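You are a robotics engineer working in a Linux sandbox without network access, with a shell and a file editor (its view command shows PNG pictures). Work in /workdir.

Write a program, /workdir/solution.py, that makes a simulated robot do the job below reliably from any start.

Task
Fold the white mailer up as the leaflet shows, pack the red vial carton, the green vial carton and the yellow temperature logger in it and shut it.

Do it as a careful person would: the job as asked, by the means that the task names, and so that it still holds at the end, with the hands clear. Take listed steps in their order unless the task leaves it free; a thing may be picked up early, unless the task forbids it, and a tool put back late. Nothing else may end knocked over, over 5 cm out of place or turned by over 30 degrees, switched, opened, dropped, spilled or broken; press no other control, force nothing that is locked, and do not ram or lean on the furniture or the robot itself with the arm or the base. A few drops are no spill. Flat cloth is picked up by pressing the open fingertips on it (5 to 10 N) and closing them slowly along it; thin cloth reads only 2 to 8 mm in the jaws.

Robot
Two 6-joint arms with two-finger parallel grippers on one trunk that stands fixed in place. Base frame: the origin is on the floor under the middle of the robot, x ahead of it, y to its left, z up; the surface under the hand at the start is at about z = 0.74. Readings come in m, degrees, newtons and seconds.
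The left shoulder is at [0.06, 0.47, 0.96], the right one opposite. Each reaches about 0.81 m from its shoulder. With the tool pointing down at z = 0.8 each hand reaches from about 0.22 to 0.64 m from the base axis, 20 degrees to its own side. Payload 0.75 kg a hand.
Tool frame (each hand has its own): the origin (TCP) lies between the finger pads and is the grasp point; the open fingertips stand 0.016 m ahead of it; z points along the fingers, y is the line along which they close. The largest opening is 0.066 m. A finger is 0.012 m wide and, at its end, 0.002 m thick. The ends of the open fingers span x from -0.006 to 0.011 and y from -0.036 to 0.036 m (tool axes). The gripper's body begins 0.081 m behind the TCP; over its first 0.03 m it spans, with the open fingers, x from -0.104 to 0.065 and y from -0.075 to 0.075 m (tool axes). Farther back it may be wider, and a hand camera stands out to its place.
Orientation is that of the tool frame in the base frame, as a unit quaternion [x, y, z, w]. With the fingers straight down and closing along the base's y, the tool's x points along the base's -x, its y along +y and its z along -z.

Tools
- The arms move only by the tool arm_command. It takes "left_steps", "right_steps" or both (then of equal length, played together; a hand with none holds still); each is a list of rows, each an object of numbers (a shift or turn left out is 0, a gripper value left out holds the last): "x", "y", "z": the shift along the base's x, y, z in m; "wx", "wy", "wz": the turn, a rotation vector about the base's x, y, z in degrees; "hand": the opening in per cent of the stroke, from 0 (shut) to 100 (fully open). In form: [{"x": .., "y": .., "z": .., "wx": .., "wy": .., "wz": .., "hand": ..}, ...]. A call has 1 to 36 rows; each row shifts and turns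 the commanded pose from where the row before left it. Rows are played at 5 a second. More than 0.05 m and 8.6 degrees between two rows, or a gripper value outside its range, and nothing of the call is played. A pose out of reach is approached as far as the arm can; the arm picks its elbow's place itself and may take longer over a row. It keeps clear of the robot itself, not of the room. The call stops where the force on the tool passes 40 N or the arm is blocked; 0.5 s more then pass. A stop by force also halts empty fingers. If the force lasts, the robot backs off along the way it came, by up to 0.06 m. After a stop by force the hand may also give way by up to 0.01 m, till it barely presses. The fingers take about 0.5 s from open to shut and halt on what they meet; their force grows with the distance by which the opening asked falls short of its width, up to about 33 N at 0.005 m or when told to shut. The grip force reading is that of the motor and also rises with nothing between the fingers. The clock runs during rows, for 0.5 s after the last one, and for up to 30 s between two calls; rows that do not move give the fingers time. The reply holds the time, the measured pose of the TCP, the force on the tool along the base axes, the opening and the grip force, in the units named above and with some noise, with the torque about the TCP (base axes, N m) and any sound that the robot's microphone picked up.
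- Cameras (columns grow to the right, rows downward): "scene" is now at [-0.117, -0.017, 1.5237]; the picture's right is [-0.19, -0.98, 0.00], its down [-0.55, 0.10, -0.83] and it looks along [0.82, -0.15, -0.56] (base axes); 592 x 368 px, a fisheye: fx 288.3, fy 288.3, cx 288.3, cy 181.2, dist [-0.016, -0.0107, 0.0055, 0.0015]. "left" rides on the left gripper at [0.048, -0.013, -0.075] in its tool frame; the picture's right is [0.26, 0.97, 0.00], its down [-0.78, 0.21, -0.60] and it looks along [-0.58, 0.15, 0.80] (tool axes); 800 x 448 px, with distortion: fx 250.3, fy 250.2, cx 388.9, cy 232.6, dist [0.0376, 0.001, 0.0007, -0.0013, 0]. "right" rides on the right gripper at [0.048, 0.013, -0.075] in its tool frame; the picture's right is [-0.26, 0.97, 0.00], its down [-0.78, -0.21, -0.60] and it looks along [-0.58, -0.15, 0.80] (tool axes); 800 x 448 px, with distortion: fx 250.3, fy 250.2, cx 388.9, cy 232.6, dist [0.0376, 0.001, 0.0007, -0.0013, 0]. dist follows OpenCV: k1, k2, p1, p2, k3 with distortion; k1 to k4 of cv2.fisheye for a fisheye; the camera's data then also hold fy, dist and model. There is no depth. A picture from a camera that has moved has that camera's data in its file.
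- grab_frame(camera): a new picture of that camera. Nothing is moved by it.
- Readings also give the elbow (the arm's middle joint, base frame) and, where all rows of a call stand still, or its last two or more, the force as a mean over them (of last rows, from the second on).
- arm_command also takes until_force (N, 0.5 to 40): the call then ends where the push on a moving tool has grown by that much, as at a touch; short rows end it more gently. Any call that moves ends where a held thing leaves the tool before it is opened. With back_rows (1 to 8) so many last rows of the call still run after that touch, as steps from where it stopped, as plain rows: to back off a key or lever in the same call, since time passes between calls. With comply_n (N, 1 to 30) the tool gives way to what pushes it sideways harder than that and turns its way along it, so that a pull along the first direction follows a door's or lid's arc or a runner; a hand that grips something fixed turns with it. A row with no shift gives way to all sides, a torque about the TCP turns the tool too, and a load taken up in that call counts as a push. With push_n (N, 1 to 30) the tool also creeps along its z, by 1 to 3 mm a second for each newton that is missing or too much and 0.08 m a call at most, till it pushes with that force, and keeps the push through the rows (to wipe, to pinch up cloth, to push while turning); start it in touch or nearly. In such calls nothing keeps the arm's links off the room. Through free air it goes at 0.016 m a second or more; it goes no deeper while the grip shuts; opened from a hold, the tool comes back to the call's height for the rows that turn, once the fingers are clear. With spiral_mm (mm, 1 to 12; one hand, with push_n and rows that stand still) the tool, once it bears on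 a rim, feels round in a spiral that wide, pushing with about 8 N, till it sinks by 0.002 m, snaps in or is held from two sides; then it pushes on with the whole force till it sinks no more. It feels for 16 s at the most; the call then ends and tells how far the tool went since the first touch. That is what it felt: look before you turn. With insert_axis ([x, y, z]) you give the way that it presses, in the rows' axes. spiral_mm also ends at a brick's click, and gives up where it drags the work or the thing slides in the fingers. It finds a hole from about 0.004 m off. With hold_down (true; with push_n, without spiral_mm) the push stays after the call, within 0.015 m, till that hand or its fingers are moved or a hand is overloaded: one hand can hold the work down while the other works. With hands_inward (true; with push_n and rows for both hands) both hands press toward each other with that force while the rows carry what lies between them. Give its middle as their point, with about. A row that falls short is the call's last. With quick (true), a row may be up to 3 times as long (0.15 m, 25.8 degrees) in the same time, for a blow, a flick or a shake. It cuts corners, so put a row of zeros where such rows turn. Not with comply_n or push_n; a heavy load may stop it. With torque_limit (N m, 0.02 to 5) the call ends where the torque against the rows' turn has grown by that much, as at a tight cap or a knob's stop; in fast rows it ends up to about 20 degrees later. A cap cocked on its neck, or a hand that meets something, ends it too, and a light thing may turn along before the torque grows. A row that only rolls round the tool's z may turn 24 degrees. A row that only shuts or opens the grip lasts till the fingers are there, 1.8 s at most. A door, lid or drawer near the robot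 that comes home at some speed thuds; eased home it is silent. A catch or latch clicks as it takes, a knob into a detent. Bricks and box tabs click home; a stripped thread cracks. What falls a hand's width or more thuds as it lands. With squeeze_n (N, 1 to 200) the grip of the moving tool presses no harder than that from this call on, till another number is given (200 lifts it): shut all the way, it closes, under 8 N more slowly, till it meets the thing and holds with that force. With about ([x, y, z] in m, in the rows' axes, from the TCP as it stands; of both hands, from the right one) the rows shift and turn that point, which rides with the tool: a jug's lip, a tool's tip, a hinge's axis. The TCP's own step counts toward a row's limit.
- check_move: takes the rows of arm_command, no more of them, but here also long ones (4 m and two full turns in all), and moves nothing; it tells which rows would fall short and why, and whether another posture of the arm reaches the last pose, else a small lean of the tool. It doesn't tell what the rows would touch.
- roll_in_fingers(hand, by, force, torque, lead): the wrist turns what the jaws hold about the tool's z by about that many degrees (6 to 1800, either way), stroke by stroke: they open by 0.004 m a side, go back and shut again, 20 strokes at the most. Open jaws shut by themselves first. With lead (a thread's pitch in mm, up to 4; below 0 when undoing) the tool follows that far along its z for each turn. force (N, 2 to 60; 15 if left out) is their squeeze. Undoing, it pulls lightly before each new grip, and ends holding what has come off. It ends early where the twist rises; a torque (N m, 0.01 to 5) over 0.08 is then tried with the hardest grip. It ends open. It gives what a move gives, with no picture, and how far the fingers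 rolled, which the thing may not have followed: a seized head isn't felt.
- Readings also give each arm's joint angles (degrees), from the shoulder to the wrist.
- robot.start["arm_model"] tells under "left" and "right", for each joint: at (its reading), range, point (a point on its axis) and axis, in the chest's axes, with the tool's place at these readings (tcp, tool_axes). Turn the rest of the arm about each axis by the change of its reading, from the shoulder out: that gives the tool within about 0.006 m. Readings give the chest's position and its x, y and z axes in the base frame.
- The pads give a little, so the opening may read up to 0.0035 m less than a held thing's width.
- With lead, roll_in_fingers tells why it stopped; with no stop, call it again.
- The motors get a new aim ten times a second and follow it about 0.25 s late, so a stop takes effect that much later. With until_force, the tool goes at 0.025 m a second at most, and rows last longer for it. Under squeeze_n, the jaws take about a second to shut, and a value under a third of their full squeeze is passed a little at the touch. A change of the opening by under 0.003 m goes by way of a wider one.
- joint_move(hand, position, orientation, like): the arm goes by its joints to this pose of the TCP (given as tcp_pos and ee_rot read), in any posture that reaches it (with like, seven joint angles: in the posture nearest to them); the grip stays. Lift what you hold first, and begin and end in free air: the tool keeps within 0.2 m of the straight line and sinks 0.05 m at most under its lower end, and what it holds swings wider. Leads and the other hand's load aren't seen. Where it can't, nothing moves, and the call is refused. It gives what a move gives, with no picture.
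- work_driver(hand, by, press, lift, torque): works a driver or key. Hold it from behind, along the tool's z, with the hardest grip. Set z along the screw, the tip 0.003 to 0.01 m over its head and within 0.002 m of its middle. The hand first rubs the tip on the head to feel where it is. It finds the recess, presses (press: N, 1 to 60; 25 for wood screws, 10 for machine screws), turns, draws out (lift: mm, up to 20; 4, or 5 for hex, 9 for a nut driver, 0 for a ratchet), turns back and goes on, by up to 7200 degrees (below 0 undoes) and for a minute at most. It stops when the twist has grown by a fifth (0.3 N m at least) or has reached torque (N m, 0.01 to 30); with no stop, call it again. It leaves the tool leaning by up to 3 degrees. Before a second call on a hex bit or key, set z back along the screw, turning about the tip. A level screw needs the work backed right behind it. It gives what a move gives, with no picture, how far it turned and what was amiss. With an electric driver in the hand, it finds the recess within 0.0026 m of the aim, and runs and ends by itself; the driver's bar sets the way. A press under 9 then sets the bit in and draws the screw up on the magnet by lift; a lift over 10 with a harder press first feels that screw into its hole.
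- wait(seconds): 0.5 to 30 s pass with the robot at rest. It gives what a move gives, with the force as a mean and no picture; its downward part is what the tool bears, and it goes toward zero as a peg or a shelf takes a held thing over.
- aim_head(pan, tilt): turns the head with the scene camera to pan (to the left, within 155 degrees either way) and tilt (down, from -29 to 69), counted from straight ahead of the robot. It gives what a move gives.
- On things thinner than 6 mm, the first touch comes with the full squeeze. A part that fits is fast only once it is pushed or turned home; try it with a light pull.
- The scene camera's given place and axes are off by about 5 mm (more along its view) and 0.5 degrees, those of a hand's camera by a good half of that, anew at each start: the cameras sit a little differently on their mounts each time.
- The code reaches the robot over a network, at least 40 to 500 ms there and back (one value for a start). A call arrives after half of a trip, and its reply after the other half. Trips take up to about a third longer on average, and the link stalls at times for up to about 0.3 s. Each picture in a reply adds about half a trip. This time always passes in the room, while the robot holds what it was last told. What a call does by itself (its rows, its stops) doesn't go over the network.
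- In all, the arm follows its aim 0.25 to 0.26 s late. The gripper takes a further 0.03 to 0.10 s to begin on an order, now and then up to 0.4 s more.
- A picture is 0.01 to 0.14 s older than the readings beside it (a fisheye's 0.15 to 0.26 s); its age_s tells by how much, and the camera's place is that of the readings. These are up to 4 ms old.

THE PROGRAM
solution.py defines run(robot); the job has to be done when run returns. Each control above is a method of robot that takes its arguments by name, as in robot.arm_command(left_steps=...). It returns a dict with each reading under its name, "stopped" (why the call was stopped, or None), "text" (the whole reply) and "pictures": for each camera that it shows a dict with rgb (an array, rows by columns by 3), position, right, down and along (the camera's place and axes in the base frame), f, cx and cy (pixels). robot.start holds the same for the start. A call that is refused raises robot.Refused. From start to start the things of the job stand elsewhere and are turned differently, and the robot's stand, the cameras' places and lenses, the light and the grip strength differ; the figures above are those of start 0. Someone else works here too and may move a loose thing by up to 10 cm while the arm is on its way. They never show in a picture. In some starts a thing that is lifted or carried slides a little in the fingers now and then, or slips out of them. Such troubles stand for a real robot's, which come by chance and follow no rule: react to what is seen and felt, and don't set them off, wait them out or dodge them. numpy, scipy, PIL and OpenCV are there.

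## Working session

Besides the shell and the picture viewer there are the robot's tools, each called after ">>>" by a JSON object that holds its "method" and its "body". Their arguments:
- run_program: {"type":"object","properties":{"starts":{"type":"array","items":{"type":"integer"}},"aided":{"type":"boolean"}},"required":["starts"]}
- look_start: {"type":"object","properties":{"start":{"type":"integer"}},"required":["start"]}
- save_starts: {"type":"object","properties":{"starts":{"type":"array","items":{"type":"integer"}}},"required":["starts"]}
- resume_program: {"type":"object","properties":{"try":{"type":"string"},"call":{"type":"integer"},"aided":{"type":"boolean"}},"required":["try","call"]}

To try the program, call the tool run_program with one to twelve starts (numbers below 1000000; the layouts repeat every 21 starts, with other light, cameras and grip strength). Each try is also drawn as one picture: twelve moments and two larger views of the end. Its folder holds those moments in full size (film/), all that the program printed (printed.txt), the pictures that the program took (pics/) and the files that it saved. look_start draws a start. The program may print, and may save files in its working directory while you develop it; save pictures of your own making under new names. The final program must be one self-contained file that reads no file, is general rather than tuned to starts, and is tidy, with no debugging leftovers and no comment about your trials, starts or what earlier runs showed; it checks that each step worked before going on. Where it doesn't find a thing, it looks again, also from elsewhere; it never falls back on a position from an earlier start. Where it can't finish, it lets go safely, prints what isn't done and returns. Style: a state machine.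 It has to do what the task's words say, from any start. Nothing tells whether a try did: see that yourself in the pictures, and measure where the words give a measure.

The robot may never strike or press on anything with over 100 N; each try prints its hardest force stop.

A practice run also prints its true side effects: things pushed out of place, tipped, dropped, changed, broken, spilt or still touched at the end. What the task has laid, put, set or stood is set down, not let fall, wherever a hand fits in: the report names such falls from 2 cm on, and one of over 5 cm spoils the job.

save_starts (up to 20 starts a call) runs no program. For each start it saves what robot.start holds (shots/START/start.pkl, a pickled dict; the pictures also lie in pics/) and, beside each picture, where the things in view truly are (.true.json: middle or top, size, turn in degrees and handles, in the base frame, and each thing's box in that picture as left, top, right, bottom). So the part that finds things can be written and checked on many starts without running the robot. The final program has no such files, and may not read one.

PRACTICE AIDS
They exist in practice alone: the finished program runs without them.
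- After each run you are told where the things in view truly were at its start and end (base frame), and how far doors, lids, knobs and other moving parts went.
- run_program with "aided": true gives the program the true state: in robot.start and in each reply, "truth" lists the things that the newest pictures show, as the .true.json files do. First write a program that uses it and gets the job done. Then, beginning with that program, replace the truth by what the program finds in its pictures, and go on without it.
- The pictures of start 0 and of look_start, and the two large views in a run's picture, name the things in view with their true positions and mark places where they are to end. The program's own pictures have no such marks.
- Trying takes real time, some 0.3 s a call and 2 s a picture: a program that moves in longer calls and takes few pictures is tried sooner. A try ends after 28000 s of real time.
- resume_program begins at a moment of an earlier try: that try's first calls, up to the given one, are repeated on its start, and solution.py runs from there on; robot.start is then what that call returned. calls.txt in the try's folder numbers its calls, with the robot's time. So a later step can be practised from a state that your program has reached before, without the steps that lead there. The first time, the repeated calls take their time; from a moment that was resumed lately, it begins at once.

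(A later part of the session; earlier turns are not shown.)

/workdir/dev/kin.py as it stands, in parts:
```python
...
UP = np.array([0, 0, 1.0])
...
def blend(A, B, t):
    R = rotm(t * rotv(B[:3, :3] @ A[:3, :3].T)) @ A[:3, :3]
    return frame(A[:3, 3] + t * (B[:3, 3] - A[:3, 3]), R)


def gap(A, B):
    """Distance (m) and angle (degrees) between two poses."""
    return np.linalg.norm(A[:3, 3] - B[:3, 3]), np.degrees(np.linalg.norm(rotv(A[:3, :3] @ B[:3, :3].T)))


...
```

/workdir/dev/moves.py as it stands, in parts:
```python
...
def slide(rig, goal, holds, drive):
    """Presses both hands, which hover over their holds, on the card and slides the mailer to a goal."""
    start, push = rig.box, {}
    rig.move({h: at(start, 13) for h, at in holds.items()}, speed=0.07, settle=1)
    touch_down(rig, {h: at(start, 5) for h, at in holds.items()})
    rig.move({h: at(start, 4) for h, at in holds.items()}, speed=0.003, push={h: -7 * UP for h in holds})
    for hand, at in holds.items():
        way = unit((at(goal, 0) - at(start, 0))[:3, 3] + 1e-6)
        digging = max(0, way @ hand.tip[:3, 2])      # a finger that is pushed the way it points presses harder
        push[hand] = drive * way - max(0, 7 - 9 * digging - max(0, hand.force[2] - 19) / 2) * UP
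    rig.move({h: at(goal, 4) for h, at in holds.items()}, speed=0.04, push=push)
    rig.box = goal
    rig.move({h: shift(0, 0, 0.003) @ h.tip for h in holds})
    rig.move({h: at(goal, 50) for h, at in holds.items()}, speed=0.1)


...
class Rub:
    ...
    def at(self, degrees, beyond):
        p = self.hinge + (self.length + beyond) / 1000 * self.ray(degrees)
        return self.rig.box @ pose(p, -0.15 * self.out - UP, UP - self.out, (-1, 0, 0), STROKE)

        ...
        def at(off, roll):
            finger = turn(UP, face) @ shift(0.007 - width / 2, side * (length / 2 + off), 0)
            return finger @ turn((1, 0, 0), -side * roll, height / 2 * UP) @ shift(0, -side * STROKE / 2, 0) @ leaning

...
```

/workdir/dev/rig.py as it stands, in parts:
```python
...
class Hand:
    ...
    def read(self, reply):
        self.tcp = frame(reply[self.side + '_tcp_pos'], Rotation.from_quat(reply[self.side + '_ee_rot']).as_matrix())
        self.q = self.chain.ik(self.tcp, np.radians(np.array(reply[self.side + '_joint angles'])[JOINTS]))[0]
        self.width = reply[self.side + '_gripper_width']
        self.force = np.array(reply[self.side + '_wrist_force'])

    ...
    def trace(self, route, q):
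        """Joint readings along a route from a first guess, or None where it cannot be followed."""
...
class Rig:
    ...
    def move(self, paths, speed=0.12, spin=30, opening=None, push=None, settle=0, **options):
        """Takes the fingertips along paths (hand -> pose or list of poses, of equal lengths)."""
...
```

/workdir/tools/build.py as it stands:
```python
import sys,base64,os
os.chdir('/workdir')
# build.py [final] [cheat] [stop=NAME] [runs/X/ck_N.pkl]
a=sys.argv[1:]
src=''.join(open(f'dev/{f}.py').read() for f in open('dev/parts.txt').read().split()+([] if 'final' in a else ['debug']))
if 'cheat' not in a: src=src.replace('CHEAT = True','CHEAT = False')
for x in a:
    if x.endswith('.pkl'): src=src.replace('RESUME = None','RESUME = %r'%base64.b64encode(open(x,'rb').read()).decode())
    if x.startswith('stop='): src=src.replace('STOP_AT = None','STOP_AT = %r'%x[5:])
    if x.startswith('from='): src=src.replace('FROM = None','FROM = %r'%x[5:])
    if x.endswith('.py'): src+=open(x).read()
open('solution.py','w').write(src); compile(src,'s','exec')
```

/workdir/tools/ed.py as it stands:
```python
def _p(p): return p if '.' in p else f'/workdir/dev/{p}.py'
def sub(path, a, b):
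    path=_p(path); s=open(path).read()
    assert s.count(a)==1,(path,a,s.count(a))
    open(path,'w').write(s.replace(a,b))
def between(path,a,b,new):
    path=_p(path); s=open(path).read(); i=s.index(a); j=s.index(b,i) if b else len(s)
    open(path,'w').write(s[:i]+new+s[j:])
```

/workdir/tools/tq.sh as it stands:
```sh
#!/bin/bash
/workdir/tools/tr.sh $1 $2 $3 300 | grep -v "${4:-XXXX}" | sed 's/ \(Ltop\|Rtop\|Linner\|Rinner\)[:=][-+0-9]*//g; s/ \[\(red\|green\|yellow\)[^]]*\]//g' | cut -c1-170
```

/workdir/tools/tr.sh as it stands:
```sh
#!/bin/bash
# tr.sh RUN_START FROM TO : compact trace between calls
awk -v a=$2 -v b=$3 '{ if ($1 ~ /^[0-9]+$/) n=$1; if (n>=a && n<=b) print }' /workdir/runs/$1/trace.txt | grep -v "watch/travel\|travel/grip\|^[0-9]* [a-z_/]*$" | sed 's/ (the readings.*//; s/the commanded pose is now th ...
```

View /workdir/v/a.png

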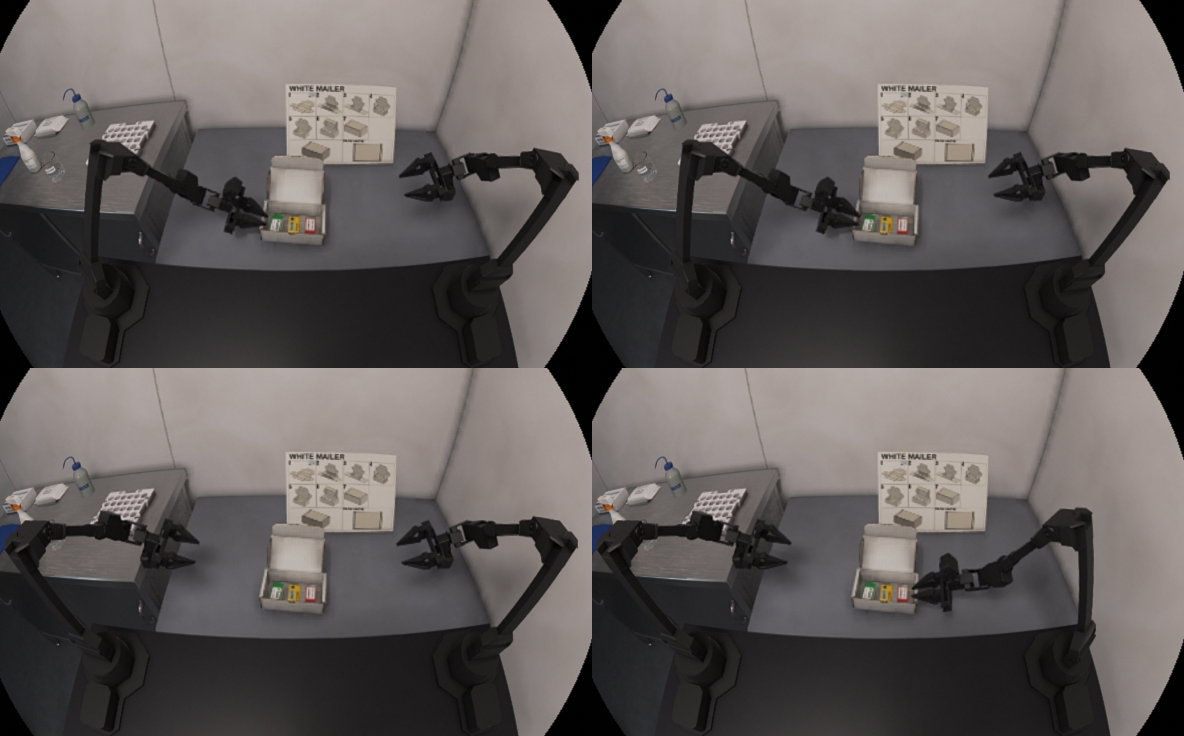

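```bash
cd /workdir; python3 - <<'E'
import glob,re,numpy as np,collections
top=collections.defaultdict(list)
for f in sorted(glob.glob('/workdir/runs/12[45]_start*/trace.txt')):
    st=''
    for l in open(f):
        if l.startswith('=='): st=l.split('@')[0][3:].strip()
        m=re.match(r'(\d+) (\S+)',l)
        if m:
            for h,F in re.findall(r'([LR]) \S+ off \S+ F (\S+)',l):
                F=np.array(F.split(','),float); top[st,m[2],h].append((np.linalg.norm(F),f.split('start')[1][:3],m[1],F))
for k,v in sorted(top.items(),key=lambda kv:-max(x[0] for x in kv[1]))[:14]:
    v.sort(key=lambda x:-x[0]); print(k,len(v),[(round(a),s,n,tuple(F.astype(int).tolist())) for a,s,n,F in v[:3]])
E
grep -n "grab\|joint" runs/129_start156/calls.txt | sed -n 1,0p; python3 - <<'E'
L=[l.split() for l in open('/workdir/runs/129_start156/calls.txt') if l[0].isdigit()]
for i in range(len(L)-3):
    if L[i][3]=='arm_command' and L[i+1][3]=='joint_move'==L[i+2][3] and float(L[i+2][1])-float(L[i][1])<2.6 and 150<i<420: print(' '.join(f"{l[0]}:{l[3][:3]}:{l[1][:-2]}" for l in L[i-22:i+6]),'\n')
E
```

```text
('back wall', 'raise_wall/press_wall', 'R') 206 [(39, '148', '189', (9, 12, 36)), (35, '123', '235', (0, 1, 35)), (34, '137', '186', (6, 8, 32))]
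('front wall', 'raise_wall/lay_wall_over', 'L') 24 [(38, '148', '326', (-15, 17, 30)), (34, '121', '335', (-16, 14, 27)), (34, '127', '299', (-14, 14, 28))]
('front wall', 'raise_wall/press_wall', 'R') 182 [(34, '127', '313', (-11, -10, 31)), (34, '148', '340', (-8, -4, 33)), (34, '123', '370', (-8, -7, 32))]
('lid back', 'bring/slide', 'R') 119 [(34, '137', '213', (-19, -6, 28)), (31, '126', '213', (-18, -4, 25)), (30, '138', '218', (-18, -5, 23))]
('back wall', 'raise_wall/rub_ear', 'L') 168 [(31, '121', '168', (-17, 26, 5)), (29, '139', '140', (-15, 25, 4)), (29, '119', '134', (-14, 25, 5))]
('front wall', 'lay_wall_over/let_go', 'L') 48 [(31, '148', '327', (-13, 12, 26)), (28, '148', '328', (-10, 9, 25)), (28, '121', '336', (-12, 9, 24))]
('back wall', 'rub_ear/touch_down', 'L') 88 [(31, '125', '163', (-19, 20, 14)), (29, '130', '158', (-17, 18, 16)), (28, '117', '161', (-17, 18, 13))]
('left side', 'lock_side/roll_side', 'L') 72 [(30, '148', '552', (-14, 25, 9)), (26, '132', '589', (-14, 19, 10)), (25, '118', '548', (-13, 20, 9))]
('front wall', 'raise_wall/rub_ear', 'L') 175 [(30, '135', '305', (-8, 28, 6)), (28, '139', '280', (-7, 26, 6)), (27, '119', '273', (-7, 25, 6))]
('right side', 'lock_side/roll_side', 'R') 80 [(29, '139', '493', (-13, -16, 21)), (29, '139', '496', (-14, -16, 19)), (28, '125', '493', (-12, -15, 20))]
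('back wall', 'take_along/descend', 'L') 421 [(29, '133', '98', (25, -14, -5)), (21, '132', '153', (18, -10, -5)), (21, '133', '101', (18, -10, -1))]
('right ears', 'stand_inside/bear_down', 'L') 52 [(29, '133', '434', (-11, 14, 23)), (27, '148', '431', (5, -8, 25)), (27, '119', '410', (3, -5, 26))]
('back wall', 'bring/slide', 'R') 183 [(29, '130', '33', (-16, -6, 23)), (27, '122', '34', (-15, -8, 21)), (27, '119', '34', (-14, -7, 22))]
('front wall', 'pinch_ear/touch_down', 'L') 66 [(29, '137', '292', (-9, 16, 22)), (27, '139', '297', (-9, 15, 21)), (26, '123', '342', (-8, 15, 20))]
1:1 1.5 s joint_move
296:arm:349 297:arm:351 298:arm:352 299:arm:353 300:arm:354 301:arm:355 302:arm:356 303:arm:357 304:arm:359 305:arm:360 306:arm:362 307:gra:362 308:gra:362 309:joi:365 310:arm:366 311:arm:367 312:arm:368 313:arm:369 314:arm:370 315:arm:372 316:arm:374 317:arm:375 318:arm:376 319:joi:377 320:joi:377 321:arm:379 322:arm:381 323:arm:382 
```

```bash
cd /workdir; awk '/^def lay_wall_over/,/^def bend_lid_back/' dev/moves.py; tools/tq.sh 125_start148 183 191 "watch"; tools/tq.sh 125_start148 322 342 "watch"
```

```text
def lay_wall_over(rig, wall, hand, helper):
    """Turns a wall over toward the floor by its pinched ear, while the helper holds a side flap."""
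    hold(rig, helper, (FACING[wall] * -10, helper.sign * 150), (-0.3, hand.sign * 0.55, -0.78))
    rig.follow(hand, [(ear_grip(rig.box, wall, hand.sign, a), -UP * np.interp(a, (60, 120, 170), (0, 4, 12)))
                      for a in range(6, 151, 6) if a > rig.angles[wall]])
    rig.angles.update({wall: 147, f'{hand.side} {wall} ear': -38, f'{helper.side} {wall} ear': -27})
    let_go(rig, helper, mm(0, helper.sign * 20, 90))


def press_wall(rig, wall, hand, holder):
    """Takes over a wall that the holder has laid over, presses it toward the floor and lets it rise."""
    s, f = hand.sign, FACING[wall]

    def on(degrees, off=0):
        p = apply(folded(wall, {wall: degrees}), mm(f * 108, s * 15, -off))
        return rig.box @ pose(p, (-0.3 * (wall == 'back'), -s * 0.15, -1), (0, 1, 0), (-f, 0, 0))

    away = frame(rig.box[:3, :3] @ mm(f * 45, 0, 20)) @ on(100)
    rig.travel(hand, [shift(0, 0, 0.06) @ on(142), on(142), on(165), on(100), away], 0.02)
    rig.move({hand: on(142, 5)}, speed=0.06)
    rig.follow(hand, [(on(144), -4 * UP), (on(148), -10 * UP)])
    rig.move({holder: holder.tip})
    rig.grip({holder: 0.02})
    rig.move({holder: holder.aimed @ shift(0, 0, -0.1)})
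    for a, force in ((153, 14), (157, 17), (160, 19)):
        if np.linalg.norm(hand.force) < 29:
            rig.follow(hand, [(on(a), -force * UP)] * 2)
    rig.follow(hand, [(on(a), -max(0, a - 135) / 3 * UP) for a in range(155, 99, -8)])
    rig.move({hand: away}, speed=0.06)
    if wall == 'back':
        rig.move({hand: frame(rig.box[:3, :3] @ mm(10, s * 170, 30)) @ away})
    rig.angles.update({wall: 95, f'left {wall} ear': -38, f'right {wall} ear': -38})


def bend_lid_back(rig, hand):
183 raise_wall/press_wall L 21,98,28 off 1,2,-3 F 3,-5,14 w2.4 R 14,-18,29 off 5,-3,-2 F 6,4,22 w19.9 [white 318,-42,1,-103,0] Router=0 back=151 Rbe=-37
184 raise_wall/press_wall L 21,98,28 off -0,-0,-0 F -2,0,7 w1.9 Lbe=-40 Rbe=-41
185 press_wall/grip L 21,98,28 off -0,0,-0 F 2,-1,2 w20.0 R 12,-18,28 off 3,-3,-4 F 3,3,18 w19.7 Lbe=-46 back=153 Rbe=-46 lid=-0
186 raise_wall/press_wall L 18,169,93 off -0,1,-5 F 9,-6,-6 w20.0 R 11,-17,26 off 2,-2,-5 F 4,5,16 w19.7 Lbe=-52 back=155 Rbe=-53 lid=-3
187 raise_wall/press_wall L 17,170,93 off -1,1,-5 F 6,-6,-6 w20.0 R 10,-17,24 off 4,-2,-4 F 4,7,21 w19.2 Lbe=-61 back=158 Rbe=-61 lid=-7
188 raise_wall/press_wall R 9,-17,21 off 4,-2,-3 F -1,1,28 w18.7 Lbe=-74 back=162 Rbe=-74 lid=-12
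189 raise_wall/press_wall R 8,-17,20 off 5,-2,-2 F 9,12,36 w19.2 Lbe=-78 Rbe=-78
190 raise_wall/press_wall R 39,-17,50 off -0,-2,-3 F -10,-10,2 w20.0 [white 313,-42,1,-103,0] Lbe=-39 back=108 Rbe=-39 lid=0
191 raise_wall/press_wall L 17,170,94 off -1,1,-4 F 5,-4,-6 w20.0 R 90,-19,73 off -1,-4,-2 F -13,-10,0 w20.0 back=97
322 hold/touch_down R 11,-150,7 off 1,-0,1 F -9,-6,13 w30.5
324 hold/bear_down R 11,-150,6 off 1,-0,1 F -5,-1,21 w30.6
325 hold/bear_down R 12,-150,6 off 2,-0,1 F -10,-3,26 w30.6
326 raise_wall/lay_wall_over L -21,97,33 off -7,0,2 F -15,17,30 w2.3 R 12,-150,6 off 2,0,1 F -8,-2,24 w30.4 Lfe=-36 front=146 Rfe=-12
327 lay_wall_over/let_go L -20,97,32 off -6,0,1 F -13,12,26 w2.3 R 14,-150,6 off 4,0,1 F -2,-3,9 w30.5 front=148 Rfe=-23
328 lay_wall_over/let_go L -19,97,32 off -5,-0,1 F -10,9,25 w2.3 R 11,-170,101 off 1,0,-2 F 2,1,-7 w30.0 Rfe=-28
  #21 q0.94 box 361,-45,-3 moved 2,-0,1 front=150 ERR 2,-1,0.2 
332 press_wall/travel L -19,97,31 off -5,-0,0 F -9,7,24 w2.3 R -14,-20,90 off -21,150,-14 F -7,-10,1 w20.2 Rfe=-32 lid=-46
333 raise_wall/press_wall R -15,-15,38 off 0,-0,-2 F 2,2,4 w20.2
334 raise_wall/press_wall L -18,97,30 off -3,-1,-1 F -7,3,21 w2.3 R -14,-16,31 off -5,-1,-0 F -13,-13,22 w20.5 Lfe=-39 front=151 Rfe=-36
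335 raise_wall/press_wall L -18,96,31 off 0,-0,0 F -8,10,9 w1.8 Lfe=-40 Rfe=-40
336 press_wall/grip L -19,96,29 off -1,-1,-2 F -6,6,5 w20.2 R -13,-16,29 off -4,-1,-3 F -8,-6,18 w19.7 Lfe=-48 front=155 Rfe=-48
337 raise_wall/press_wall L -17,168,99 off -0,-0,-2 F 8,-6,-6 w20.2 R -10,-16,27 off -1,-1,-4 F -3,-1,15 w19.3 [white 362,-43,1,-93,0] Lfe=-58 front=157 Rfe=-58
338 raise_wall/press_wall L -17,169,98 off -1,1,-2 F 8,-6,-7 w20.2 R -9,-16,24 off -2,-1,-4 F -6,-2,18 w19.0 Lfe=-69 front=161 Rfe=-69
339 raise_wall/press_wall R -8,-15,22 off -3,-0,-2 F -8,-7,27 w19.4 Lfe=-76 front=163 Rfe=-76
340 raise_wall/press_wall R -8,-15,21 off -4,-0,0 F -8,-4,33 w19.6 Lfe=-79 Rfe=-79
341 raise_wall/press_wall R -41,-15,48 off -1,-0,-6 F 8,12,-4 w20.0 [white 373,-47,1,-90,0] Lfe=-40 front=100 Rfe=-40 back=84
342 raise_wall/press_wall L -18,170,100 off -1,2,-1 F 4,-4,-6 w20.2 R -91,-16,70 off -0,-1,-5 F 7,11,-4 w20.0 front=96
```

```bash
cd /workdir; python3 - <<'E'
import glob,re,numpy as np
for f in sorted(glob.glob('/workdir/runs/12[45]_start*/trace.txt')):
    L=open(f).read().split('\n'); out=[]
    for i,l in enumerate(L):
        if 'press_wall/grip' in l:
            s=''
            for k in range(i+1,i+6):
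                m=re.search(r'R (\S+) off \S+ F (\S+)',L[k]); a=re.search(r' (?:back|front)=(1\d\d)',L[k])
                if m and int(m[1].split(',')[2])<35: s+=f"{np.linalg.norm(np.array(m[2].split(','),float)):.0f}/{a[1] if a else '-'} "
            out.append(s.ljust(32))
    print(f.split('start')[1][:3],*out)
E
```

```text
117 23/157 31/162                    14/156 19/161 28/163            
118 25/158 25/161 30/162             14/- 19/158 24/162              
119 24/155 28/158 30/161             16/154 22/158 28/162            
120 23/158 28/162                    15/156 20/161 28/163            
121 18/154 23/157 25/161 33/-        16/155 20/159 26/162 33/-       
122 15/155 25/159 26/161 33/-        16/155 24/158 31/162            
123 16/156 23/160 28/162 35/-        14/155 20/159 27/162 34/-       
124 16/155 22/157 24/161 33/-        17/156 21/160 27/163 32/-       
125 17/- 24/158 26/161 33/-          17/154 24/158 29/162 33/-       
126 23/156 24/160 29/-               16/155 19/159 23/162            
127 18/156 23/160 30/162             16/157 22/161 27/163 34/-       
128 15/153 22/156 26/160 30/162      16/156 20/160 27/163            
129 24/157 25/161                    14/155 23/159 25/162 30/-       
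130 17/156 23/160 26/162             17/156 22/161 30/163            
131 25/157 25/160 32/162             15/156 21/160 25/162 33/-       
132 17/154 25/158 26/161 30/-        15/156 20/160 29/163            
133 22/157 26/161 32/-               25/157 25/162 30/-              
134 15/154 24/158 27/162 32/-        15/156 20/160 25/162            
135 25/156 24/160 29/162             16/155 21/160 28/162 33/-       
136 17/- 25/157 28/161 33/-          16/155 24/159 28/162            
137 17/155 24/158 27/161 34/-        16/157 21/161 25/163            
138 16/- 22/157 24/161 33/162        15/156 17/160 26/163 33/-       
139 22/155 24/159 28/162             14/156 18/159 23/162 32/-       
148 17/155 22/158 28/162 39/-        15/157 19/161 29/163 34/-       
```

```bash
cd /workdir; cat > /tmp/e.py <<'E'
exec(open('/workdir/tools/ed.py').read())
sub('moves',"        if np.linalg.norm(hand.force) < 29:\n","        if np.linalg.norm(hand.force) < 26:\n")
sub('moves',"""    rig.move({h: at(goal, 4) for h, at in holds.items()}, speed=0.04, push=push)
""","""    legs = int(max(gap(at(start, 4), at(goal, 4))[0] for at in holds.values()) / 0.024) + 1
    for t in np.arange(1, legs + 1) / legs:
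        rig.move({h: blend(at(start, 4), at(goal, 4), t) for h, at in holds.items()}, speed=0.04, push=push)
        push = {h: push[h] + max(0, np.linalg.norm(h.force) - 24) / 1.5 * UP for h in holds}
""")
E
python3 /tmp/e.py; python3 tools/build.py runs/125_start132/ck_19.pkl "stop=lid back"
```

```text
(no output)
```

>>> {"method": "resume_program", "body": {"try": "125_start132", "call": 19, "aided": true}}

```text
start 132: the program ran to its end; ended at 312 s after 239 calls; force stops 2, the hardest at 40 N; side effects: none; picture: runs/130_start132/film.png
truly, at the start (base frame, m): white mailer middle [0.28, -0.041, 0.741], turned -117.0 degrees; red vial carton middle [0.276, 0.232, 0.756], turned -112.0 degrees; white mailer inside top [0.284, -0.043, 0.743], turned -117.0 degrees; green vial carton middle [0.493, 0.25, 0.756], turned -73.0 degrees; yellow temperature logger middle [0.226, -0.434, 0.749], turned -82.0 degrees; white mailer left inner wall middle [0.367, 0.132, 0.741], turned to 0.0 degrees (shut 90.0, open 0.0); white mailer left wall top middle [0.352, 0.102, 0.741], turned to 0.0 degrees (shut 90.0, open 0.0); white mailer left outer wall middle [0.336, 0.071, 0.741], turned to -0.0 degrees (shut 90.0, open 0.0); white mailer left front ear middle [0.256, 0.098, 0.741], turned to -0.0 degrees (shut 90.0, open 0.0); white mailer right lid wing middle [0.384, -0.211, 0.741], turned to 0.0 degrees (shut 90.0, open 0.0); white mailer left back ear middle [0.406, 0.023, 0.741], turned to 0.0 degrees (shut 90.0, open 0.0); white mailer right back ear middle [0.304, -0.18, 0.741], turned to 0.0 degrees (shut 90.0, open 0.0); white mailer front wall middle [0.204, -0.003, 0.741], turned to 0.0 degrees (shut 90.0, open 0.0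); white mailer lid middle [0.431, -0.117, 0.741], turned to -0.0 degrees (shut 90.0, open 0.0); white mailer tuck flap middle [0.503, -0.153, 0.741], turned to -0.0 degrees (shut 90.0, open 0.0); white mailer back wall middle [0.357, -0.08, 0.741], turned to -0.0 degrees (shut 90.0, open 0.0)
truly, at the end (base frame, m): white mailer middle [0.31, -0.043, 0.741], turned -107.0 degrees; red vial carton middle [0.257, 0.309, 0.756], turned -180.0 degrees; white mailer inside top [0.314, -0.044, 0.743], turned -107.0 degrees; green vial carton middle [0.522, 0.311, 0.756], turned 0.0 degrees; yellow temperature logger middle [0.28, -0.429, 0.749], turned -80.0 degrees; white mailer right lid wing middle [0.322, -0.156, 0.857], turned to 0.2 degrees (shut 90.0, open 0.0); white mailer left lid wing middle [0.389, 0.042, 0.857], turned to -14.2 degrees (shut 90.0, open 0.0); white mailer left inner wall middle [0.367, 0.143, 0.742], turned to -0.1 degrees (shut 90.0, open 0.0); white mailer right inner wall middle [0.253, -0.228, 0.743], turned to 0.4 degrees (shut 90.0, open 0.0); white mailer right back ear middle [0.339, -0.167, 0.773], turned to -33.2 degrees (shut 90.0, open 0.0); white mailer left wall top middle [0.357, 0.11, 0.742], turned to -0.2 degrees (shut 90.0, open 0.0); white mailer right wall top middle [0.263, -0.195, 0.742], turned to 0.7 degrees (shut 90.0, open 0.0); white mailer left front ear middle [0.263, 0.091, 0.742], turned to 1.0 degrees (shut 90.0, open 0.0); white mailer left outer wall middle [0.347, 0.077, 0.742], turned to 0.3 degrees (shut 90.0, open 0.0); white mailer right outer wall middle [0.273, -0.162, 0.742], turned to 0.3 degrees (shut 90.0, open 0.0); white mailer left back ear middle [0.404, 0.043, 0.773], turned to -33.2 degrees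 (shut 90.0, open 0.0)
truly, parts that move: white mailer left inner wall turns from 90 (shut) to 0 (open) degrees: 0 at the start, -0.1 to 0 on the way, -0.1 at the end; white mailer left wall top turns from 90 (shut) to 0 (open) degrees: 0 at the start, -0.2 to 0 on the way, -0.2 at the end; white mailer left outer wall turns from 90 (shut) to 0 (open) degrees: -0 at the start, -0 to 1.5 on the way, 0.3 at the end; white mailer left front ear turns from 90 (shut) to 0 (open) degrees: -0 at the start, -0 to 1.1 on the way, 1 at the end; white mailer right lid wing turns from 90 (shut) to 0 (open) degrees: 0 at the start, 0 to 0.2 on the way, 0.2 at the end; white mailer left back ear turns from 90 (shut) to 0 (open) degrees: 0 at the start, -69.5 to 51.5 on the way, -33.2 at the end; white mailer right back ear turns from 90 (shut) to 0 (open) degrees: 0 at the start, -69.5 to 0.1 on the way, -33.2 at the end; white mailer front wall turns from 90 (shut) to 0 (open) degrees: 0 at the start, 0 to 0.8 on the way, 0.6 at the end
back wall: stopped in row 3 (right hand): the force on the tool passed its limit at 40 N
@34 back wall: stopped in row 3 (right hand): the force on the tool passed its limit at 40 N
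@65 END lid back 258 Linner=-0 Ltop=-0 Louter=0 Lfe=1 Rwing=0 Lbe=-33 Rbe=-33 front=1 lid=-0 tuck=-1 back=95 Router=0 Rinner=0 Lwing=-14 Rfe=1 Rtop=1 cpu 20
```

```bash
cd /workdir; tools/tq.sh 130_start132 19 300 "watch\|travel" | grep "slide\|#[0-3] \|!!\|press_wall" | head -50
```

```text
  #0 q0.92 box 286,-40,-27 moved 0,0,0  ERR 5,4,-0.5 
27 bring/slide L -40,76,11 off -1,1,-2 F -5,9,6 w0.3 R 40,-77,12 off 1,-1,-1 F -4,-6,5 w0.0
28 slide/settle L -38,76,13 off 1,0,-0 F -2,2,-4 w0.3 R 39,-75,12 off 0,1,-1 F -6,-4,6 w0.0
29 slide/touch_down L -38,77,7 off 1,1,-1 F -6,8,6 w0.3 R 41,-75,7 off 2,0,-1 F -3,-4,4 w0.0
30 slide/touch_down L -36,76,6 off 3,1,1 F -6,6,8 w0.3 R 43,-74,4 off 4,2,-1 F -2,-3,5 w0.0
31 slide/touch_down L -36,76,6 off 3,0,4 F -6,10,12 w0.3 R 43,-73,4 off 4,2,2 F -4,-6,10 w0.0
32 slide/touch_down R 43,-72,3 off 4,3,4 F -9,-12,17 w0.0
33 bring/slide L -36,76,6 off 3,1,2 F 3,-8,2 w0.3 R 42,-73,6 off 4,2,2 F 4,5,2 w0.0
<34> bring/slide stopped in row 3 (right hand): the force on the tool passed its limit at 40 N
34 bring/slide L -33,77,6 off -0,0,2 F 2,1,2 w0.3 R 47,-67,10 off -11,-3,6 F 1,1,0 w0.0 [white 286,-42,1,-116,0]
!! stopped in row 3 (right hand): the force on the tool passed its limit at 40 N
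  #1 q0.90 box 290,-37,-27 moved 2,4,1 front=2 back=1 lid=-1 tuck=1 Lfe=2 Lbe=2 Louter=3 Lwing=1 Rfe=-2 Rbe=1 Router=1 Rwing=0 ERR 4,2,-0.5 
  #2 q0.93 box 291,-37,-27 moved 1,1,-0  ERR 5,3,-0.5 
57 bring/slide L -38,79,11 off 0,3,-2 F -7,8,6 w0.0 R 38,-77,13 off -0,-1,-0 F -5,-5,6 w0.1
58 slide/settle L -37,77,11 off 1,1,-2 F -2,3,-4 w0.0 R 39,-75,13 off 1,1,0 F -6,-6,4 w0.1
59 slide/touch_down L -36,76,7 off 2,0,-1 F -2,4,5 w0.0 R 39,-75,9 off 1,1,1 F -2,-4,5 w0.1
60 slide/touch_down L -36,76,6 off 2,-0,1 F -3,4,7 w0.0 R 39,-75,5 off 1,1,0 F -2,-4,5 w0.1
61 slide/touch_down L -36,75,6 off 2,-1,4 F -5,8,12 w0.0 R 39,-74,4 off 1,2,2 F -4,-6,10 w0.1
62 slide/touch_down R 40,-74,3 off 2,2,4 F -6,-8,15 w0.1
63 bring/slide L -36,76,6 off 2,-0,2 F 2,-4,4 w0.0 R 39,-75,6 off 1,1,2 F 7,6,2 w0.1
64 bring/slide L -31,78,6 off 2,2,2 F -10,10,18 w0.0 R 54,-68,6 off -2,-1,2 F -15,-9,23 w0.1 [white 295,-39,1,-113,0]
<65> bring/slide stopped in row 3 (right hand): the force on the tool passed its limit at 40 N
65 bring/slide L -29,78,6 off -1,1,2 F 1,-1,1 w0.0 R 59,-62,10 off -17,-5,6 F 2,3,2 w0.1 [white 300,-40,1,-112,0]
!! stopped in row 3 (right hand): the force on the tool passed its limit at 40 N
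  #3 q0.94 box 304,-36,-23 moved 11,7,3 front=2 back=1 lid=-1 tuck=0 Lfe=1 Lbe=2 Louter=2 Lwing=1 Rfe=0 Rbe=1 Router=1 Rwing=0 ERR 4,2,-0.4 
88 bring/slide L -33,80,12 off 0,2,-1 F -6,8,6 w0.0 R 34,-78,12 off 1,0,-1 F -4,-4,6 w0.1
89 slide/settle L -31,78,13 off 2,0,-0 F -4,4,5 w0.0 R 33,-76,13 off -0,2,-0 F 7,5,-7 w0.1
90 slide/touch_down L -32,78,8 off 2,0,-0 F -4,5,5 w0.0 R 33,-77,8 off -0,2,-1 F -6,-5,6 w0.1
91 slide/touch_down L -32,78,6 off 2,0,1 F -6,7,8 w0.0 R 33,-77,5 off -0,1,-0 F -4,-4,5 w0.1
92 slide/touch_down L -31,78,6 off 2,-0,4 F -8,11,15 w0.0 R 33,-76,4 off -0,2,2 F -6,-7,10 w0.1
93 slide/touch_down L -31,78,6 off 2,-0,4 F -8,10,13 w0.0 R 34,-75,3 off 0,3,4 F -5,-7,13 w0.1
94 bring/slide L -31,78,6 off 2,-0,2 F 5,-10,4 w0.0 R 33,-76,6 off -0,2,2 F 4,7,2 w0.1
95 bring/slide L -26,76,6 off 3,-0,2 F -8,11,12 w0.0 R 52,-72,6 off -2,-1,2 F -16,-8,21 w0.1 [white 309,-39,1,-109,0]
96 bring/slide L -23,74,6 off 3,0,2 F -8,10,13 w0.0 R 75,-63,6 off -1,-0,2 F -12,-6,18 w0.1 [white 321,-42,1,-103,0]
97 bring/slide L -30,78,6 off 0,0,-3 F 0,-0,-5 w0.0 R 32,-80,7 off -1,-2,-2 F 2,1,-8 w0.1
98 bring/slide L -35,78,45 off -2,0,-5 F 8,-9,-8 w0.0 R 33,-79,48 off -0,-0,-2 F 7,6,-7 w0.1
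241 raise_wall/press_wall L 16,100,29 off 2,3,-2 F 2,-1,18 w2.2 R 15,-16,37 off -1,-1,-3 F -3,-2,3 w20.7
242 raise_wall/press_wall L 16,100,28 off 1,3,-3 F 2,-2,16 w2.2 R 12,-17,28 off 3,-2,-4 F 7,5,21 w20.7 [white 317,-45,1,-106,0] Rbe=-36 back=151 Router=0
243 raise_wall/press_wall L 16,99,28 off 0,-0,-0 F 2,0,8 w1.8 Lbe=-40 Rbe=-40
244 press_wall/grip L 14,101,24 off -1,1,-4 F -1,1,4 w20.1 R 11,-17,26 off 2,-2,-5 F 3,3,17 w20.0 Lbe=-46 Rbe=-45 lid=-1 back=153
245 raise_wall/press_wall L 12,172,94 off 1,1,-4 F 10,-7,-6 w20.1 R 9,-17,25 off -0,-2,-6 F 3,4,16 w19.5 [white 315,-44,1,-106,0] Lbe=-50 Rbe=-51 lid=-2
246 raise_wall/press_wall L 12,172,94 off 1,2,-4 F 10,-7,-7 w20.1 R 7,-17,23 off 1,-2,-4 F 5,6,20 w19.5 Lbe=-58 Rbe=-58 lid=-6 back=157
247 raise_wall/press_wall R 6,-17,20 off 1,-2,-4 F 2,4,26 w19.4 Lbe=-70 Rbe=-70 lid=-11 back=160
248 raise_wall/press_wall R 39,-18,49 off -0,-3,-5 F -9,-8,1 w20.3 [white 312,-43,2,-107,0] Lbe=-33 Rbe=-33 lid=-0 back=106
249 raise_wall/press_wall R 91,-17,71 off 0,-2,-4 F -12,-9,0 w20.3 [white 310,-43,1,-107,0] back=95
250 raise_wall/press_wall L 11,173,95 off -0,2,-3 F 7,-5,-5 w20.1 R 102,-184,103 off 1,1,-2 F 10,6,-3 w20.3
```

```bash
cd /workdir; cat > /tmp/e.py <<'E'
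exec(open('/workdir/tools/ed.py').read())
sub('moves',"""    legs = int(max(gap(at(start, 4), at(goal, 4))[0] for at in holds.values()) / 0.024) + 1
    for t in np.arange(1, legs + 1) / legs:
        rig.move({h: blend(at(start, 4), at(goal, 4), t) for h, at in holds.items()}, speed=0.04, push=push)
        push = {h: push[h] + max(0, np.linalg.norm(h.force) - 24) / 1.5 * UP for h in holds}
""","""    rig.move({h: at(goal, 4) for h, at in holds.items()}, speed=0.022, push=push)
""")
E
python3 /tmp/e.py; cat > t/stopclear.py <<'E'
def clear_table(rig): raise Stop
E
python3 tools/build.py runs/125_start132/ck_19.pkl t/stopclear.py
```

```text
(no output)
```

>>> {"method": "resume_program", "body": {"try": "125_start132", "call": 19, "aided": true}}

```text
start 132: the program ran to its end; ended at 207 s after 144 calls; force stops 4, the hardest at 40 N; side effects: none; picture: runs/131_start132/film.png
truly, at the start (base frame, m): white mailer middle [0.28, -0.041, 0.741], turned -117.0 degrees; red vial carton middle [0.276, 0.232, 0.756], turned -112.0 degrees; white mailer inside top [0.284, -0.043, 0.743], turned -117.0 degrees; green vial carton middle [0.493, 0.25, 0.756], turned -73.0 degrees; yellow temperature logger middle [0.226, -0.434, 0.749], turned -82.0 degrees; white mailer left inner wall middle [0.367, 0.132, 0.741], turned to 0.0 degrees (shut 90.0, open 0.0); white mailer left wall top middle [0.352, 0.102, 0.741], turned to 0.0 degrees (shut 90.0, open 0.0); white mailer left outer wall middle [0.336, 0.071, 0.741], turned to -0.0 degrees (shut 90.0, open 0.0); white mailer left front ear middle [0.256, 0.098, 0.741], turned to -0.0 degrees (shut 90.0, open 0.0); white mailer right lid wing middle [0.384, -0.211, 0.741], turned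 to 0.0 degrees (shut 90.0, open 0.0); white mailer left back ear middle [0.406, 0.023, 0.741], turned to 0.0 degrees (shut 90.0, open 0.0); white mailer right back ear middle [0.304, -0.18, 0.741], turned to 0.0 degrees (shut 90.0, open 0.0); white mailer front wall middle [0.204, -0.003, 0.741], turned to 0.0 degrees (shut 90.0, open 0.0); white mailer lid middle [0.431, -0.117, 0.741], turned to -0.0 degrees (shut 90.0, open 0.0); white mailer tuck flap middle [0.503, -0.153, 0.741], turned to -0.0 degrees (shut 90.0, open 0.0); white mailer back wall middle [0.357, -0.08, 0.741], turned to -0.0 degrees (shut 90.0, open 0.0)
truly, at the end (base frame, m): white mailer middle [0.324, -0.041, 0.741], turned -102.0 degrees; red vial carton middle [0.276, 0.232, 0.756], turned -112.0 degrees; white mailer inside top [0.328, -0.042, 0.743], turned -102.0 degrees; green vial carton middle [0.493, 0.25, 0.756], turned -73.0 degrees; yellow temperature logger middle [0.226, -0.434, 0.749], turned -82.0 degrees; white mailer right inner wall middle [0.284, -0.231, 0.742], turned to -0.0 degrees (shut 90.0, open 0.0); white mailer left inner wall middle [0.363, 0.149, 0.742], turned to -0.1 degrees (shut 90.0, open 0.0); white mailer right wall top middle [0.291, -0.198, 0.742], turned to -0.1 degrees (shut 90.0, open 0.0); white mailer left wall top middle [0.356, 0.115, 0.742], turned to -0.2 degrees (shut 90.0, open 0.0); white mailer right outer wall middle [0.298, -0.163, 0.742], turned to 0.1 degrees (shut 90.0, open 0.0); white mailer right back ear middle [0.383, -0.17, 0.742], turned to 0.1 degrees (shut 90.0, open 0.0); white mailer left outer wall middle [0.349, 0.081, 0.742], turned to 0.1 degrees (shut 90.0, open 0.0); white mailer left front ear middle [0.265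, 0.087, 0.742], turned to 0.2 degrees (shut 90.0, open 0.0); white mailer right lid wing middle [0.468, -0.179, 0.742], turned to 0.0 degrees (shut 90.0, open 0.0); white mailer right front ear middle [0.218, -0.135, 0.742], turned to 0.4 degrees (shut 90.0, open 0.0); white mailer left back ear middle [0.429, 0.053, 0.742], turned to 0.4 degrees (shut 90.0, open 0.0)
truly, parts that move: white mailer left inner wall turns from 90 (shut) to 0 (open) degrees: 0 at the start, -0.1 to 0 on the way, -0.1 at the end; white mailer left wall top turns from 90 (shut) to 0 (open) degrees: 0 at the start, -0.2 to 0 on the way, -0.2 at the end; white mailer left outer wall turns from 90 (shut) to 0 (open) degrees: -0 at the start, -0 to 0.4 on the way, 0.1 at the end; white mailer left front ear turns from 90 (shut) to 0 (open) degrees: -0 at the start, -0 to 0.2 on the way, 0.2 at the end; white mailer right lid wing turns from 90 (shut) to 0 (open) degrees: 0 at the start, 0 to 0 on the way, 0 at the end; white mailer left back ear turns from 90 (shut) to 0 (open) degrees: 0 at the start, 0 to 0.4 on the way, 0.4 at the end; white mailer right back ear turns from 90 (shut) to 0 (open) degrees: 0 at the start, 0 to 0.1 on the way, 0.1 at the end; white mailer front wall turns from 90 (shut) to 0 (open) degrees: 0 at the start, 0 to 1.1 on the way, 0.9 at the end
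back wall: stopped in row 5 (left hand): the force on the tool passed its limit at 40 N
@34 back wall: stopped in row 5 (right hand): the force on the tool passed its limit at 40 N
@64 back wall: stopped in row 8 (right hand): the force on the tool passed its limit at 40 N
@94 back wall: stopped in row 8 (right hand): the force on the tool passed its limit at 40 N
@124 END back wall 163 Linner=-0 Ltop=-0 Louter=0 Lfe=0 Rwing=0 Lbe=0 Rbe=0 front=1 lid=-0 tuck=0 back=0 Router=0 Rinner=-0 Lwing=0 Rfe=0 Rtop=-0 cpu 29
```

```bash
cd /workdir; tools/tq.sh 131_start132 19 300 "watch\|travel\|touch_down" | grep "slide\|#[0-3] \|!!\|press_wall" | head -50
```

```text
  #0 q0.92 box 287,-40,-27 moved 0,0,0  ERR 5,4,-0.5 
27 bring/slide L -40,76,12 off -1,1,-1 F -6,8,6 w0.3 R 39,-76,12 off 0,-1,-1 F -4,-5,5 w0.0
28 slide/settle L -38,76,12 off 1,0,-1 F -6,7,6 w0.3 R 40,-75,12 off 1,0,-1 F -7,-5,4 w0.0
33 bring/slide L -36,76,6 off 3,1,2 F 5,-8,4 w0.3 R 42,-74,6 off 3,2,2 F 2,4,4 w0.0
<34> bring/slide stopped in row 5 (left hand): the force on the tool passed its limit at 40 N
34 bring/slide L -31,76,10 off -10,-5,6 F -0,-1,2 w0.3 R 48,-69,7 off -51,-28,3 F 7,5,-2 w0.0 [white 285,-41,2,-116,0]
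!! stopped in row 5 (left hand): the force on the tool passed its limit at 40 N
  #1 q0.90 box 290,-44,-26 moved 5,-2,1 front=1 back=1 lid=-1 tuck=1 Lfe=2 Lbe=2 Louter=2 Lwing=1 Rfe=0 Rbe=1 Router=1 Rwing=0 ERR 4,2,-0.5 
  #2 q0.90 box 290,-43,-26 moved 1,1,-0  ERR 5,3,-0.6 
57 bring/slide L -38,78,11 off -1,1,-2 F -6,9,6 w0.0 R 37,-78,13 off -0,-1,0 F -5,-5,5 w0.1
58 slide/settle L -37,75,13 off 0,-2,-0 F -2,-0,-4 w0.0 R 36,-75,12 off -1,1,-1 F -6,-6,5 w0.1
63 bring/slide L -36,76,6 off 1,-0,2 F 2,-5,4 w0.0 R 38,-74,6 off 1,2,2 F 9,8,2 w0.1
<64> bring/slide stopped in row 5 (right hand): the force on the tool passed its limit at 40 N
64 bring/slide L -33,79,6 off -10,-5,2 F -1,2,4 w0.0 R 45,-67,10 off -46,-24,6 F 1,2,2 w0.1 [white 291,-45,1,-114,0]
!! stopped in row 5 (right hand): the force on the tool passed its limit at 40 N
  #3 q0.92 box 295,-40,-25 moved 3,5,1 front=2 back=1 lid=-1 tuck=1 Lfe=1 Lbe=2 Louter=2 Lwing=1 Rfe=1 Rbe=1 Router=1 Rwing=0 ERR 4,2,-0.4 
87 bring/slide L -37,77,11 off -1,0,-2 F -6,8,5 w0.1 R 36,-77,12 off 0,-0,-1 F -5,-5,6 w0.2
88 slide/settle L -36,77,12 off 0,0,-1 F 2,-1,-6 w0.1 R 37,-77,12 off 1,0,-1 F -1,-4,5 w0.2
93 bring/slide L -34,77,6 off 2,0,2 F 5,-8,3 w0.1 R 37,-75,6 off 0,2,2 F 4,4,3 w0.2
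<94> bring/slide stopped in row 8 (right hand): the force on the tool passed its limit at 40 N
94 bring/slide L -29,79,6 off -4,1,2 F -0,-0,2 w0.1 R 55,-64,9 off -30,-13,5 F 2,3,-0 w0.2 [white 303,-42,1,-111,0]
!! stopped in row 8 (right hand): the force on the tool passed its limit at 40 N
117 bring/slide L -33,80,12 off -2,1,-1 F -6,8,6 w0.0 R 31,-79,12 off 0,-0,-1 F -5,-6,5 w0.0
118 slide/settle L -32,79,13 off -0,-0,-0 F -6,5,4 w0.0
123 bring/slide L -29,80,6 off 2,1,2 F 3,-6,4 w0.0 R 32,-78,6 off 0,1,2 F 6,6,1 w0.0
<124> bring/slide stopped in row 8 (right hand): the force on the tool passed its limit at 40 N
124 bring/slide L -24,80,7 off 2,2,3 F 5,-3,-0 w0.0 R 50,-68,9 off -17,-4,5 F 3,2,1 w0.0 [white 314,-42,2,-107,0]
!! stopped in row 8 (right hand): the force on the tool passed its limit at 40 N
147 bring/slide L -27,81,11 off -0,-0,-2 F -7,8,5 w0.1 R 27,-82,11 off -0,-1,-2 F -6,-6,6 w0.1
148 slide/settle L -27,81,11 off -0,1,-2 F 0,0,-5 w0.1 R 25,-81,12 off -2,-0,-1 F -2,-1,-7 w0.1
153 bring/slide L -24,81,6 off 3,0,2 F 4,-6,4 w0.1 R 27,-79,6 off 0,1,2 F 5,7,3 w0.1
154 bring/slide L -23,76,7 off 4,0,3 F -4,10,10 w0.1 R 49,-75,6 off -2,1,2 F -15,-6,23 w0.1 [white 323,-41,1,-102,0]
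155 bring/slide L -23,80,7 off 0,-0,-3 F 2,-3,-6 w0.1 R 25,-80,6 off 0,-0,-2 F 5,4,-7 w0.1
156 bring/slide L -30,81,45 off -3,0,-5 F 7,-9,-8 w0.1 R 28,-82,47 off 1,-1,-3 F 8,7,-8 w0.1
```

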